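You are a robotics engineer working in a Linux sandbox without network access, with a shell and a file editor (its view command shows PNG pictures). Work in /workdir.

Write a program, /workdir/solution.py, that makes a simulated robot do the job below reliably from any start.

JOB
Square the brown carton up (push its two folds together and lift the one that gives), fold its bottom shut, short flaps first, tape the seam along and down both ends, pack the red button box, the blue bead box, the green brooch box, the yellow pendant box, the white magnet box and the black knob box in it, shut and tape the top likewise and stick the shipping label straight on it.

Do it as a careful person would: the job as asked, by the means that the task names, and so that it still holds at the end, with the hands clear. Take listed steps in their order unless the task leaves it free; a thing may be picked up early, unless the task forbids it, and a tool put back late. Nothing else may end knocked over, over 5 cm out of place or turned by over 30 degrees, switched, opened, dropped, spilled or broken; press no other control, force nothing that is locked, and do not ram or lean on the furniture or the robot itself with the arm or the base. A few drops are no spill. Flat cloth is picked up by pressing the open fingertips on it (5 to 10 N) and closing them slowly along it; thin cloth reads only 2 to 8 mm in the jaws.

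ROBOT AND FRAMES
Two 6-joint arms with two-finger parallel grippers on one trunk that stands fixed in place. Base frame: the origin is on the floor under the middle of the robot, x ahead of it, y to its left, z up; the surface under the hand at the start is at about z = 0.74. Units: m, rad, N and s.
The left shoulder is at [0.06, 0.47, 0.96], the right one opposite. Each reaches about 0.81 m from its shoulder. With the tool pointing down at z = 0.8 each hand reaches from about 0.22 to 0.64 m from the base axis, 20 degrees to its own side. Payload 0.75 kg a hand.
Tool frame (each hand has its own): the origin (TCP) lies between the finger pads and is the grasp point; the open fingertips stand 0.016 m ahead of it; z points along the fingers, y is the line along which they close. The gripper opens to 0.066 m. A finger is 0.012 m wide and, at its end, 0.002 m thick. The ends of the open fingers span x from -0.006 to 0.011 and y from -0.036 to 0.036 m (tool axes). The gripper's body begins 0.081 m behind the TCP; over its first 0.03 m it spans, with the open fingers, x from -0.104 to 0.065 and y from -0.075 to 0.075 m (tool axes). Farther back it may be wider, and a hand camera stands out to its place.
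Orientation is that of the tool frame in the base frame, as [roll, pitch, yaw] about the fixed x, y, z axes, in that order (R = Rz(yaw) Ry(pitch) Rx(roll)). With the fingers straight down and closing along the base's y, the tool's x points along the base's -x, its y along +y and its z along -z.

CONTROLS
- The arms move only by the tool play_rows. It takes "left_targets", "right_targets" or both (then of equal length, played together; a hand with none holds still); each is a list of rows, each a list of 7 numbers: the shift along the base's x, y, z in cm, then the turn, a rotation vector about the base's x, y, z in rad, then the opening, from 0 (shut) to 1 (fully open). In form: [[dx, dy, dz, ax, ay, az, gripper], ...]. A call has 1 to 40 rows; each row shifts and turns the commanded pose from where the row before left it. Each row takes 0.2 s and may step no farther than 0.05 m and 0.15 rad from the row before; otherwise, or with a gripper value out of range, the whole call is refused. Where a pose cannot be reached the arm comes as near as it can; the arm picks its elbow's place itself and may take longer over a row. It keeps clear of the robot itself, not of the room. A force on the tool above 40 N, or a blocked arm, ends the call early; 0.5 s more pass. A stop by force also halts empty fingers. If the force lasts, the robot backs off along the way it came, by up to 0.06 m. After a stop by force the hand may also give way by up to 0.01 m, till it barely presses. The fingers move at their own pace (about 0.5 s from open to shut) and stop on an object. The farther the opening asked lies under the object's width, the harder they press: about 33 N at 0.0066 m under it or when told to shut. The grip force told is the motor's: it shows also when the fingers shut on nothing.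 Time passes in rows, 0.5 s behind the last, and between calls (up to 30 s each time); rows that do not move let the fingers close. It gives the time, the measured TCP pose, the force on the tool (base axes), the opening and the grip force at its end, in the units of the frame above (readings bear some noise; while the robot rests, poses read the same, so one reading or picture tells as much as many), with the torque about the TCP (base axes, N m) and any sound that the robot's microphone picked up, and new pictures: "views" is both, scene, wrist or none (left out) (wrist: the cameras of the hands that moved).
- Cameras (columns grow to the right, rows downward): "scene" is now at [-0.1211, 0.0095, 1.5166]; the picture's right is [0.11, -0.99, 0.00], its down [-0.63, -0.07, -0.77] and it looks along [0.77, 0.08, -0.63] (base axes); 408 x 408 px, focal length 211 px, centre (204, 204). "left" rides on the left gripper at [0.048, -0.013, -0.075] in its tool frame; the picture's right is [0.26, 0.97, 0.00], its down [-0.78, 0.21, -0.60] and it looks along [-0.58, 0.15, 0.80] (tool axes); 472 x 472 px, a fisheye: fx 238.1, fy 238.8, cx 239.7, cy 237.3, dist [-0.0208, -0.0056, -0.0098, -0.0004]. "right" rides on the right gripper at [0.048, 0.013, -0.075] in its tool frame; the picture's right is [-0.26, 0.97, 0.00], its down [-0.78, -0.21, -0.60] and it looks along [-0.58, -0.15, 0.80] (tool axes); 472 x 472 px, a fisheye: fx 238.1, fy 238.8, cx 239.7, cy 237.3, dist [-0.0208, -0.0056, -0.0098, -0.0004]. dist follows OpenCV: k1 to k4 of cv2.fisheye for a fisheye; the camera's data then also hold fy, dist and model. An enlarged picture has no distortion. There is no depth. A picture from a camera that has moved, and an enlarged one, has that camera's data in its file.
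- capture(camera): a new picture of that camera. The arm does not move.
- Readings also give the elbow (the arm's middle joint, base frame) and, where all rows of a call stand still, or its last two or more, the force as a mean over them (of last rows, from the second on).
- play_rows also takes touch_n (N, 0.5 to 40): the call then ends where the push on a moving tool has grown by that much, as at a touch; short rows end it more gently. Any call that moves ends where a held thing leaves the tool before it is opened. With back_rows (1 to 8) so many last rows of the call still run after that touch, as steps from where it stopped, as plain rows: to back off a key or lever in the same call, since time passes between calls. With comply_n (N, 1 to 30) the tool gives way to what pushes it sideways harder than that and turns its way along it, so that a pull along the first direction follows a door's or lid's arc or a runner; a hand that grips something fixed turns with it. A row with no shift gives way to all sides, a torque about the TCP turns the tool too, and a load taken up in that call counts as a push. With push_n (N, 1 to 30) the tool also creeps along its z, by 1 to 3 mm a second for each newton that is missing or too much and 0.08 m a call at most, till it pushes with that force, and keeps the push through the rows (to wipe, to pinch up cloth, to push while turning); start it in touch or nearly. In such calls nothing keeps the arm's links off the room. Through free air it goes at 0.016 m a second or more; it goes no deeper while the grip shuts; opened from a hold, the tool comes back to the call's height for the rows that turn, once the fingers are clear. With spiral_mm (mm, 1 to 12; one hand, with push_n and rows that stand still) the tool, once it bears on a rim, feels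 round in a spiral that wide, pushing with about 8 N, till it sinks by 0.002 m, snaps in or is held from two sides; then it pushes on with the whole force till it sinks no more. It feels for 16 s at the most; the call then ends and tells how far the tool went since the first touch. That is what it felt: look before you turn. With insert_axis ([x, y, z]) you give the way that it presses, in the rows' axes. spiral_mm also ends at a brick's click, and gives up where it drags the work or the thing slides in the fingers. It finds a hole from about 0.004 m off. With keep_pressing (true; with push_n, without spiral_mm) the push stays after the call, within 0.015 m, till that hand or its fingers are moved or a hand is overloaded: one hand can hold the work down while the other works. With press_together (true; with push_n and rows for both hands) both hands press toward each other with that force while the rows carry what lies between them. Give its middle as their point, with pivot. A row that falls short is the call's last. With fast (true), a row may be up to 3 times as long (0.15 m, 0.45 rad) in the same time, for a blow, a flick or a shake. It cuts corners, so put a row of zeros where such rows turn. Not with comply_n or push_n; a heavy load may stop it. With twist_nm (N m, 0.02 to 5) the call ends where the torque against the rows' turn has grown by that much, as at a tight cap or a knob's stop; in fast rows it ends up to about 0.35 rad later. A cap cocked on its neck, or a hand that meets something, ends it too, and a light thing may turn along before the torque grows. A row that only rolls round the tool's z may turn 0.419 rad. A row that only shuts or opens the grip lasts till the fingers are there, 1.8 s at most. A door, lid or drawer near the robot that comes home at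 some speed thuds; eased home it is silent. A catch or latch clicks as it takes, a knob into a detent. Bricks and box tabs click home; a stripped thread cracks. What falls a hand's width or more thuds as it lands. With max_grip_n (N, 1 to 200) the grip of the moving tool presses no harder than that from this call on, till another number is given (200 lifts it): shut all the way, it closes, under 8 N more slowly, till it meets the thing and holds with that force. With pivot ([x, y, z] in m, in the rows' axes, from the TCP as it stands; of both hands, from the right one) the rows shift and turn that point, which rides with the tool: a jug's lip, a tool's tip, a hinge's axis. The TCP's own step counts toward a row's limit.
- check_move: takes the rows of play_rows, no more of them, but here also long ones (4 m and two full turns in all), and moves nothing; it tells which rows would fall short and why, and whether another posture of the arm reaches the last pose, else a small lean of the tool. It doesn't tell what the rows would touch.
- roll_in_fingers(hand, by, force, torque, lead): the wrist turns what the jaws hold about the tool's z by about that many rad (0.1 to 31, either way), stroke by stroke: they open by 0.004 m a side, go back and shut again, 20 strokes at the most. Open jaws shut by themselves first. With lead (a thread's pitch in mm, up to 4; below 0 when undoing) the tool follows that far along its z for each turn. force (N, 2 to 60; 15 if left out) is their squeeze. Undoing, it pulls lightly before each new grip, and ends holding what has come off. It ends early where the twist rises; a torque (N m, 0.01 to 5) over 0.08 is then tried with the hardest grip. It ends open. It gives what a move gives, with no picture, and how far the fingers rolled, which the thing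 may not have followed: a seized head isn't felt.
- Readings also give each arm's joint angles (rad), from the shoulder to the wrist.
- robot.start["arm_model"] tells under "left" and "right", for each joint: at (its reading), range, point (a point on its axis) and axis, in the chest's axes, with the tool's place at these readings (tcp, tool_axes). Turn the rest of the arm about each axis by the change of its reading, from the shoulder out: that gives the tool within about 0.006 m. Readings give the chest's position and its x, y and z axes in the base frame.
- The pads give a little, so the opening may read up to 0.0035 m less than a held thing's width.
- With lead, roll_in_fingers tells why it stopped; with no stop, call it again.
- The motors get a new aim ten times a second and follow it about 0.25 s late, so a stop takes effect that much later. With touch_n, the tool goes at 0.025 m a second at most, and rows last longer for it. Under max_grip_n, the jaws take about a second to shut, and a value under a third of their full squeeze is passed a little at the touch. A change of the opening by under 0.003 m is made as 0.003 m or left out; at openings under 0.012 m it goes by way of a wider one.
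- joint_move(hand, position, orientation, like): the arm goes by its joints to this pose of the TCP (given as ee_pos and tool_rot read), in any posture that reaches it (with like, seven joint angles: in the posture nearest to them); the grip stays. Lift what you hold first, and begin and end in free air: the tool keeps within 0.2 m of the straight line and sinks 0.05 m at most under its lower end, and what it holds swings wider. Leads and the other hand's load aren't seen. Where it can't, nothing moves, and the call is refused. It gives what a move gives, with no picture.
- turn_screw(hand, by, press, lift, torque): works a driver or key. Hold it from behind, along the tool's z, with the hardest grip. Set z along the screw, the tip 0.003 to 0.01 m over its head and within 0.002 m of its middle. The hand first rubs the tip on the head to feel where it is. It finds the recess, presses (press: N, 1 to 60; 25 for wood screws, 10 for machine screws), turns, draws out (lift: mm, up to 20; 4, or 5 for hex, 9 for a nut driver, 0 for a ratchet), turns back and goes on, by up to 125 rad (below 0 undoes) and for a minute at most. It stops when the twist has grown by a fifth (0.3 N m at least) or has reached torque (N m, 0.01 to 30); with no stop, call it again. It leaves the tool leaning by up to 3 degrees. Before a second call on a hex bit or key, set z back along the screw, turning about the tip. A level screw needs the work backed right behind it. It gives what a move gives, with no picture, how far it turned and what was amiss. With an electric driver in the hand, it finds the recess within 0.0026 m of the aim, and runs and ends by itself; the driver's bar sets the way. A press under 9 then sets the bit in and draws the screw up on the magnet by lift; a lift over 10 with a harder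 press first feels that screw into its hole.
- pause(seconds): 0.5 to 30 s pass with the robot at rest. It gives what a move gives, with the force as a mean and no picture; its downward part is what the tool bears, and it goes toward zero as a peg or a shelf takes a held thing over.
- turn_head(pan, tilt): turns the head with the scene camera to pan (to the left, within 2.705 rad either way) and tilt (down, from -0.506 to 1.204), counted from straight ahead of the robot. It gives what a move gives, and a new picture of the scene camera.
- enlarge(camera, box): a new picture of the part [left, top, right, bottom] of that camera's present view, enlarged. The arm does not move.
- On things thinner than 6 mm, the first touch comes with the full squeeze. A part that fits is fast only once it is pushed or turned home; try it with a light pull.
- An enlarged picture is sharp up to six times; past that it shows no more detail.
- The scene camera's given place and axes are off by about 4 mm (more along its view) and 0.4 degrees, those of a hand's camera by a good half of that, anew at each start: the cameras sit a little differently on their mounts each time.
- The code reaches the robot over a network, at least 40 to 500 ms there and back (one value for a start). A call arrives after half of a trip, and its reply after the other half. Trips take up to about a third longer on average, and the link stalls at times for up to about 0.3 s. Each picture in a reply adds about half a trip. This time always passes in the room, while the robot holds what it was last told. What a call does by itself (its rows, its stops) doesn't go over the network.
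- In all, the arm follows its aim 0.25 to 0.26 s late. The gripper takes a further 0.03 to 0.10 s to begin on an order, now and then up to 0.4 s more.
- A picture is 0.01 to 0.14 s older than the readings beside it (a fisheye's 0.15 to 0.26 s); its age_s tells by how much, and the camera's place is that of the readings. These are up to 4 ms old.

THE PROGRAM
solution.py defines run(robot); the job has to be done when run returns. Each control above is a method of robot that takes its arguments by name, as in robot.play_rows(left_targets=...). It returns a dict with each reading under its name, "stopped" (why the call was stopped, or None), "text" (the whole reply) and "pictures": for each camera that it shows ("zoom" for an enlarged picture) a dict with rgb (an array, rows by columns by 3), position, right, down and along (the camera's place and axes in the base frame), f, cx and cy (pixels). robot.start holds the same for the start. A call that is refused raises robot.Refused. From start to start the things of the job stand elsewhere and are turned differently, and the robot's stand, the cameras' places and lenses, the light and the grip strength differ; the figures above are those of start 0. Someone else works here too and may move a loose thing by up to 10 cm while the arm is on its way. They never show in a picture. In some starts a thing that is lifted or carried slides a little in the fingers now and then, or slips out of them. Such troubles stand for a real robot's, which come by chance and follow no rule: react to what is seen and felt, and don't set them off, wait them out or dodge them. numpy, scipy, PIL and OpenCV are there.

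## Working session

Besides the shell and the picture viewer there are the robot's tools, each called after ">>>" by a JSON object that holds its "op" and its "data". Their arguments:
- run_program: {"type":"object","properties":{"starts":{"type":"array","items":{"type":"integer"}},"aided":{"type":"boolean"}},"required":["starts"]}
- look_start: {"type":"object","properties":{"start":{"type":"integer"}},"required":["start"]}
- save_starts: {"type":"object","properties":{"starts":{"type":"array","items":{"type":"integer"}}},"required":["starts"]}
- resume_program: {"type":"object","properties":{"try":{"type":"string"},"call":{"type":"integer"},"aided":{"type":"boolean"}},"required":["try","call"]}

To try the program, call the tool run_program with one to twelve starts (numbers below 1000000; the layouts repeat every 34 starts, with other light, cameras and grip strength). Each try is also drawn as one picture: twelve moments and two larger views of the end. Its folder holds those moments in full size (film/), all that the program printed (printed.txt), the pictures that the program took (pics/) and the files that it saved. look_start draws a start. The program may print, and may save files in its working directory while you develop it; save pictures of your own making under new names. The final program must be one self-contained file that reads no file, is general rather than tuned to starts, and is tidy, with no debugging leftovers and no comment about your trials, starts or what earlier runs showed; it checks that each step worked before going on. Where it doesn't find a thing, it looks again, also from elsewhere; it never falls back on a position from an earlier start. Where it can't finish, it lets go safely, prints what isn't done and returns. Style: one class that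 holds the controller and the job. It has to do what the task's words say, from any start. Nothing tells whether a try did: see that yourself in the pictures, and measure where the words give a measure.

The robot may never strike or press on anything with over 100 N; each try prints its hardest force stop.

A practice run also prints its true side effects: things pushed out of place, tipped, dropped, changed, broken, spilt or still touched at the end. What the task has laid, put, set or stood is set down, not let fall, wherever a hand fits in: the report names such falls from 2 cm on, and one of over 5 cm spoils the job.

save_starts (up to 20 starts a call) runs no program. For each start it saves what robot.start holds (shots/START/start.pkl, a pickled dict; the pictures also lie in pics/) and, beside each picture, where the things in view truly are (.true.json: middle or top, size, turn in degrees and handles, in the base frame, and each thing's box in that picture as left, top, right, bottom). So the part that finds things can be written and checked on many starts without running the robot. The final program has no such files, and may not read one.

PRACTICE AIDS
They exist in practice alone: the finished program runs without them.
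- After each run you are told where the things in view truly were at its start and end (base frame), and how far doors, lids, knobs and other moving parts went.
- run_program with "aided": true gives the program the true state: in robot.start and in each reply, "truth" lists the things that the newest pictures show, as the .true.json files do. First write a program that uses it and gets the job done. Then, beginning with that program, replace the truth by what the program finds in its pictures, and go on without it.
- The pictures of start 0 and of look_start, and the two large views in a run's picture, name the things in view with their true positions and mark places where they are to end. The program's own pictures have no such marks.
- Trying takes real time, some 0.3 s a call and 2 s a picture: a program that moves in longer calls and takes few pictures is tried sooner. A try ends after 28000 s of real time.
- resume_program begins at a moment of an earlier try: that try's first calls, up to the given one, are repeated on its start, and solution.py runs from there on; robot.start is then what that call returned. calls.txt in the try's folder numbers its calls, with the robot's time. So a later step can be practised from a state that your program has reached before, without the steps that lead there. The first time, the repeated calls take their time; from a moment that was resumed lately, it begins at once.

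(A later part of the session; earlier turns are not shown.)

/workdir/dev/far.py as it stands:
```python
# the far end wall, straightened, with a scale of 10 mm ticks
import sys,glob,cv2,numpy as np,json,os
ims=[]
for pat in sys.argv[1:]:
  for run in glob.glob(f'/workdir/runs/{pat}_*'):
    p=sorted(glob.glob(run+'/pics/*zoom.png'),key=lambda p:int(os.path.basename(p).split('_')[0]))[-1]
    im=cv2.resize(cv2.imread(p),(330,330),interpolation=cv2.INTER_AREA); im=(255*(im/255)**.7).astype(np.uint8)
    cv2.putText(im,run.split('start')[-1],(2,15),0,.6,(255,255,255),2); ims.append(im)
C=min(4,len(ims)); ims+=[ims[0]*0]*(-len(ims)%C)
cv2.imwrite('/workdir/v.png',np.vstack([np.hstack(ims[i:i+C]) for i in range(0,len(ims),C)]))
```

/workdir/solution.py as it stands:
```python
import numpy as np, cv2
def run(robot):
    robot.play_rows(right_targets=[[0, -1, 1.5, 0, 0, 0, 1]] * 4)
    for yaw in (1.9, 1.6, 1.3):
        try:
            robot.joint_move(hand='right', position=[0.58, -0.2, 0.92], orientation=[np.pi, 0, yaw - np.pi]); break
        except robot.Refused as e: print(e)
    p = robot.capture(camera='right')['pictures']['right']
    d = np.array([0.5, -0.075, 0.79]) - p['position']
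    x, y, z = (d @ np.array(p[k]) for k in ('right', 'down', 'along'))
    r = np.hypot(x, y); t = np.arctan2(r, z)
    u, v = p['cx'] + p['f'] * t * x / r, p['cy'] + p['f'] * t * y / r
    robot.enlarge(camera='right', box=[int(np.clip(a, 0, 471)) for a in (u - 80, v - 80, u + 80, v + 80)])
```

>>> {"op": "resume_program", "data": {"try": "115_start276", "call": 517}}

```text
start 276: the program ran to its end; ended at 1063 s after 4 calls; force stops 0; side effects: none; picture: runs/118_start276/film.png
truly, at the start (base frame, m): red button box middle [0.395, 0.397, 0.769], turned -87.0 degrees; brown carton inside top [0.423, 0.1, 0.818], turned -90.0 degrees; blue bead box middle [0.395, 0.303, 0.769], turned -94.0 degrees; green brooch box middle [0.485, 0.397, 0.769], turned -89.0 degrees; yellow pendant box middle [0.485, 0.303, 0.769], turned -87.0 degrees; white magnet box middle [0.575, 0.397, 0.769], turned -94.0 degrees; black knob box middle [0.575, 0.303, 0.769], turned -89.0 degrees; shipping label middle [0.5, -0.407, 0.827], turned -90.0 degrees; brown carton back bottom flap middle [0.379, -0.05, 0.751], turned to 0.0 degrees (shut 90.0, open 0.0); brown carton back wall middle [0.466, -0.05, 0.751], turned to 178.0 degrees (shut 90.0, open 0.0); brown carton front bottom flap middle [0.379, 0.1, 0.742], turned to 0.0 degrees (shut 90.0, open 0.0); brown carton left bottom flap middle [0.383, 0.13, 0.748], turned to 0.0 degrees (shut 90.0, open 0.0); brown carton left wall middle [0.465, 0.13, 0.748], turned to 2.0 degrees (shut 90.0, open 0.0); order board middle [0.485, 0.35, 0.746], turned -90.0 degrees; brown carton back top flap middle [0.552, -0.05, 0.751], turned to 0.0 degrees (shut 90.0, open 0.0); brown carton front top flap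 middle [0.552, 0.1, 0.742], turned to 0.0 degrees (shut 90.0, open 0.0)
truly, at the end (base frame, m): brown carton middle [0.468, 0.043, 0.79], turned -39.0 degrees; red button box middle [0.384, 0.056, 0.764], turned 47.0 degrees; brown carton inside top [0.419, -0.016, 0.748], turned -39.0 degrees; blue bead box middle [0.501, -0.034, 0.764], turned -38.0 degrees; green brooch box middle [0.444, 0.011, 0.76], turned -39.0 degrees; yellow pendant box middle [0.339, 0.003, 0.764], turned -126.0 degrees; white magnet box middle [0.454, -0.094, 0.764], turned -133.0 degrees; black knob box middle [0.399, -0.046, 0.76], turned -129.0 degrees; shipping label middle [0.4, -0.042, 0.84], turned -131.0 degrees; red tape gun middle [0.505, -0.259, 0.781], turned 0.0 degrees; brown carton right wall middle [0.504, -0.086, 0.79], turned to 88.2 degrees (shut 90.0, open 0.0); brown carton right top flap middle [0.473, -0.062, 0.834], turned to 89.9 degrees (shut 90.0, open 0.0); brown carton right bottom flap middle [0.473, -0.062, 0.745], turned to 89.7 degrees (shut 90.0, open 0.0); brown carton back top flap middle [0.398, -0.049, 0.838], turned to 90.3 degrees (shut 90.0, open 0.0); tape board middle [0.505, -0.335, 0.746], turned -90.0 degrees; brown carton front top flap middle [0.444, 0.013, 0.838], turned to 90.2 degrees (shut 90.0, open 0.0)
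truly, parts that move: brown carton back bottom flap turns from 90 (shut) to 0 (open) degrees: 0 at the start, -1.6 to 90.3 on the way, 90 at the end; brown carton back wall turns from 90 (shut) to 0 (open) degrees: 178 at the start, 45 to 178 on the way, 91.8 at the end; brown carton front bottom flap turns from 90 (shut) to 0 (open) degrees: 0 at the start, -1.5 to 90.3 on the way, 90 at the end; brown carton left bottom flap turns from 90 (shut) to 0 (open) degrees: 0 at the start, 0 to 109.8 on the way, 89.7 at the end; brown carton left wall turns from 90 (shut) to 0 (open) degrees: 2 at the start, 2 to 135 on the way, 88.2 at the end; brown carton back top flap turns from 90 (shut) to 0 (open) degrees: 0 at the start, -75.7 to 90.3 on the way, 90.3 at the end; brown carton front top flap turns from 90 (shut) to 0 (open) degrees: 0 at the start, -68.3 to 90.3 on the way, 90.2 at the end; brown carton left top flap turns from 90 (shut) to 0 (open) degrees: 0 at the start, 0 to 107.7 on the way, 89.9 at the end
```

>>> {"op": "resume_program", "data": {"try": "115_start271", "call": 639}}

```text
start 271: the program ran to its end; ended at 1350 s after 4 calls; force stops 0; side effects: none; picture: runs/119_start271/film.png
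truly, at the start (base frame, m): brown carton middle [0.385, 0.083, 0.742], turned -82.0 degrees; red button box middle [0.365, 0.37, 0.769], turned -87.0 degrees; brown carton inside top [0.344, 0.077, 0.818], turned -82.0 degrees; blue bead box middle [0.364, 0.276, 0.769], turned -94.0 degrees; green brooch box middle [0.455, 0.369, 0.769], turned -89.0 degrees; yellow pendant box middle [0.454, 0.275, 0.769], turned -87.0 degrees; white magnet box middle [0.545, 0.368, 0.769], turned -94.0 degrees; black knob box middle [0.544, 0.274, 0.769], turned -89.0 degrees; shipping label middle [0.434, -0.392, 0.827], turned -88.0 degrees; brown carton back bottom flap middle [0.321, -0.077, 0.751], turned to 0.0 degrees (shut 90.0, open 0.0); brown carton front bottom flap middle [0.3, 0.071, 0.742], turned to 0.0 degrees (shut 90.0, open 0.0); brown carton left bottom flap middle [0.299, 0.102, 0.748], turned to 0.0 degrees (shut 90.0, open 0.0); brown carton back wall middle [0.406, -0.065, 0.751], turned to 178.0 degrees (shut 90.0, open 0.0); brown carton left wall middle [0.381, 0.113, 0.748], turned to 2.0 degrees (shut 90.0, open 0.0); brown carton back top flap middle [0.492, -0.053, 0.751], turned to 0.0 degrees (shut 90.0, open 0.0); order board middle [0.454, 0.322, 0.746], turned -90.0 degrees
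truly, at the end (base frame, m): brown carton middle [0.473, 0.039, 0.79], turned -40.0 degrees; red button box middle [0.385, 0.05, 0.764], turned 46.0 degrees; brown carton inside top [0.424, -0.02, 0.748], turned -40.0 degrees; blue bead box middle [0.495, -0.053, 0.764], turned -42.0 degrees; green brooch box middle [0.443, -0.002, 0.76], turned -42.0 degrees; yellow pendant box middle [0.336, -0.009, 0.764], turned -128.0 degrees; white magnet box middle [0.447, -0.101, 0.764], turned -130.0 degrees; shipping label middle [0.41, -0.041, 0.84], turned -129.0 degrees; brown carton right wall middle [0.507, -0.09, 0.79], turned to 88.4 degrees (shut 90.0, open 0.0); red tape gun middle [0.436, -0.246, 0.781], turned 2.0 degrees; brown carton right top flap middle [0.478, -0.066, 0.834], turned to 90.0 degrees (shut 90.0, open 0.0); brown carton right bottom flap middle [0.478, -0.066, 0.745], turned to 89.7 degrees (shut 90.0, open 0.0); brown carton back top flap middle [0.402, -0.053, 0.838], turned to 90.3 degrees (shut 90.0, open 0.0); tape board middle [0.437, -0.32, 0.746], turned -88.0 degrees; label feeder middle [0.46, -0.391, 0.789], turned -88.0 degrees; brown carton front top flap middle [0.448, 0.009, 0.838], turned to 90.2 degrees (shut 90.0, open 0.0)
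truly, parts that move: brown carton back bottom flap turns from 90 (shut) to 0 (open) degrees: 0 at the start, -1.6 to 90.3 on the way, 90 at the end; brown carton front bottom flap turns from 90 (shut) to 0 (open) degrees: 0 at the start, -0.8 to 90.3 on the way, 90 at the end; brown carton left bottom flap turns from 90 (shut) to 0 (open) degrees: 0 at the start, 0 to 108.9 on the way, 89.7 at the end; brown carton back wall turns from 90 (shut) to 0 (open) degrees: 178 at the start, 45 to 178 on the way, 91.6 at the end; brown carton left wall turns from 90 (shut) to 0 (open) degrees: 2 at the start, 2 to 135 on the way, 88.4 at the end; brown carton back top flap turns from 90 (shut) to 0 (open) degrees: 0 at the start, -70.2 to 90.3 on the way, 90.3 at the end; brown carton left top flap turns from 90 (shut) to 0 (open) degrees: 0 at the start, 0 to 108.1 on the way, 90 at the end; brown carton front top flap turns from 90 (shut) to 0 (open) degrees: 0 at the start, -71.3 to 90.3 on the way, 90.2 at the end
```

```bash
cd /workdir && cp /tmp/final_115.py solution.py && cmp solution.py runs/115_start270/solution.py && python3 -m py_compile solution.py && echo restored && head -30 solution.py && grep -c '^class ' solution.py; python3 dev/far.py 116 118 119
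```

```text
restored
"""Squares up a flat carton, tapes its bottom, packs six boxes, tapes its top and labels it.

Lengths are in metres, joint angles in radians and all other angles in degrees.
A waypoint is (position, axes, opening), where None keeps what the hand has.
A block is (centre, axes, half sizes); things and arms are modelled as lists of blocks.
The carton's length lies along u, at the heading phi; v is level and points to the right of u.
"""
from contextlib import suppress
from itertools import islice, product, takewhile
from types import SimpleNamespace

import cv2
import numpy as np
from scipy.ndimage import map_coordinates
from scipy.optimize import minimize
from scipy.spatial.transform import Rotation

LEFT, RIGHT = 'left', 'right'
SIDE = {LEFT: 1, RIGHT: -1}
UP = np.array([0.0, 0.0, 1.0])

TABLE, BOARD, FEEDER = 0.74, 0.752, 0.827
# Things are sought up to so far behind their expected place; the leaflet at the back has drawings that look like them.
FARTHEST = 0.15
LENGTH, WIDTH, HEIGHT, FLAP, CARD = 0.21, 0.15, 0.096, 0.075, 0.004
LYING, INVERTED, UPRIGHT = 'lying', 'inverted', 'upright'
RIM = {INVERTED: 0.912, UPRIGHT: 0.839}
FLAT, TAPING_HEADING, LABELLING_HEADING = 2, 151, 140
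NEAR_FLAP, LEFT_FLAP, FAR_FLAP, RIGHT_FLAP = range(4)
GUN, LABEL = 'tape gun', 'shipping label'
1
```

View /workdir/v.png

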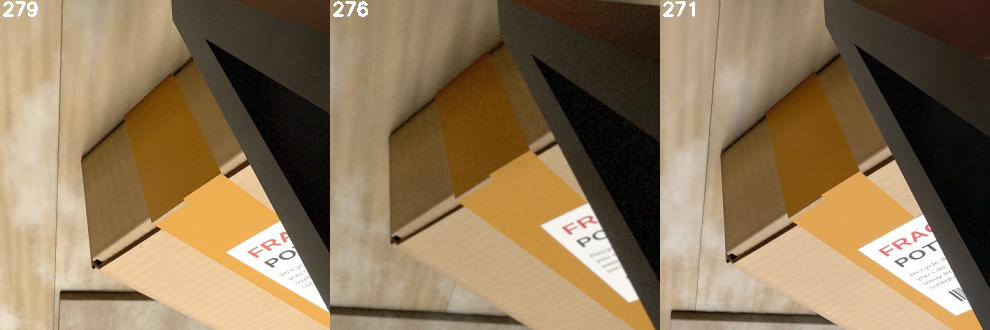

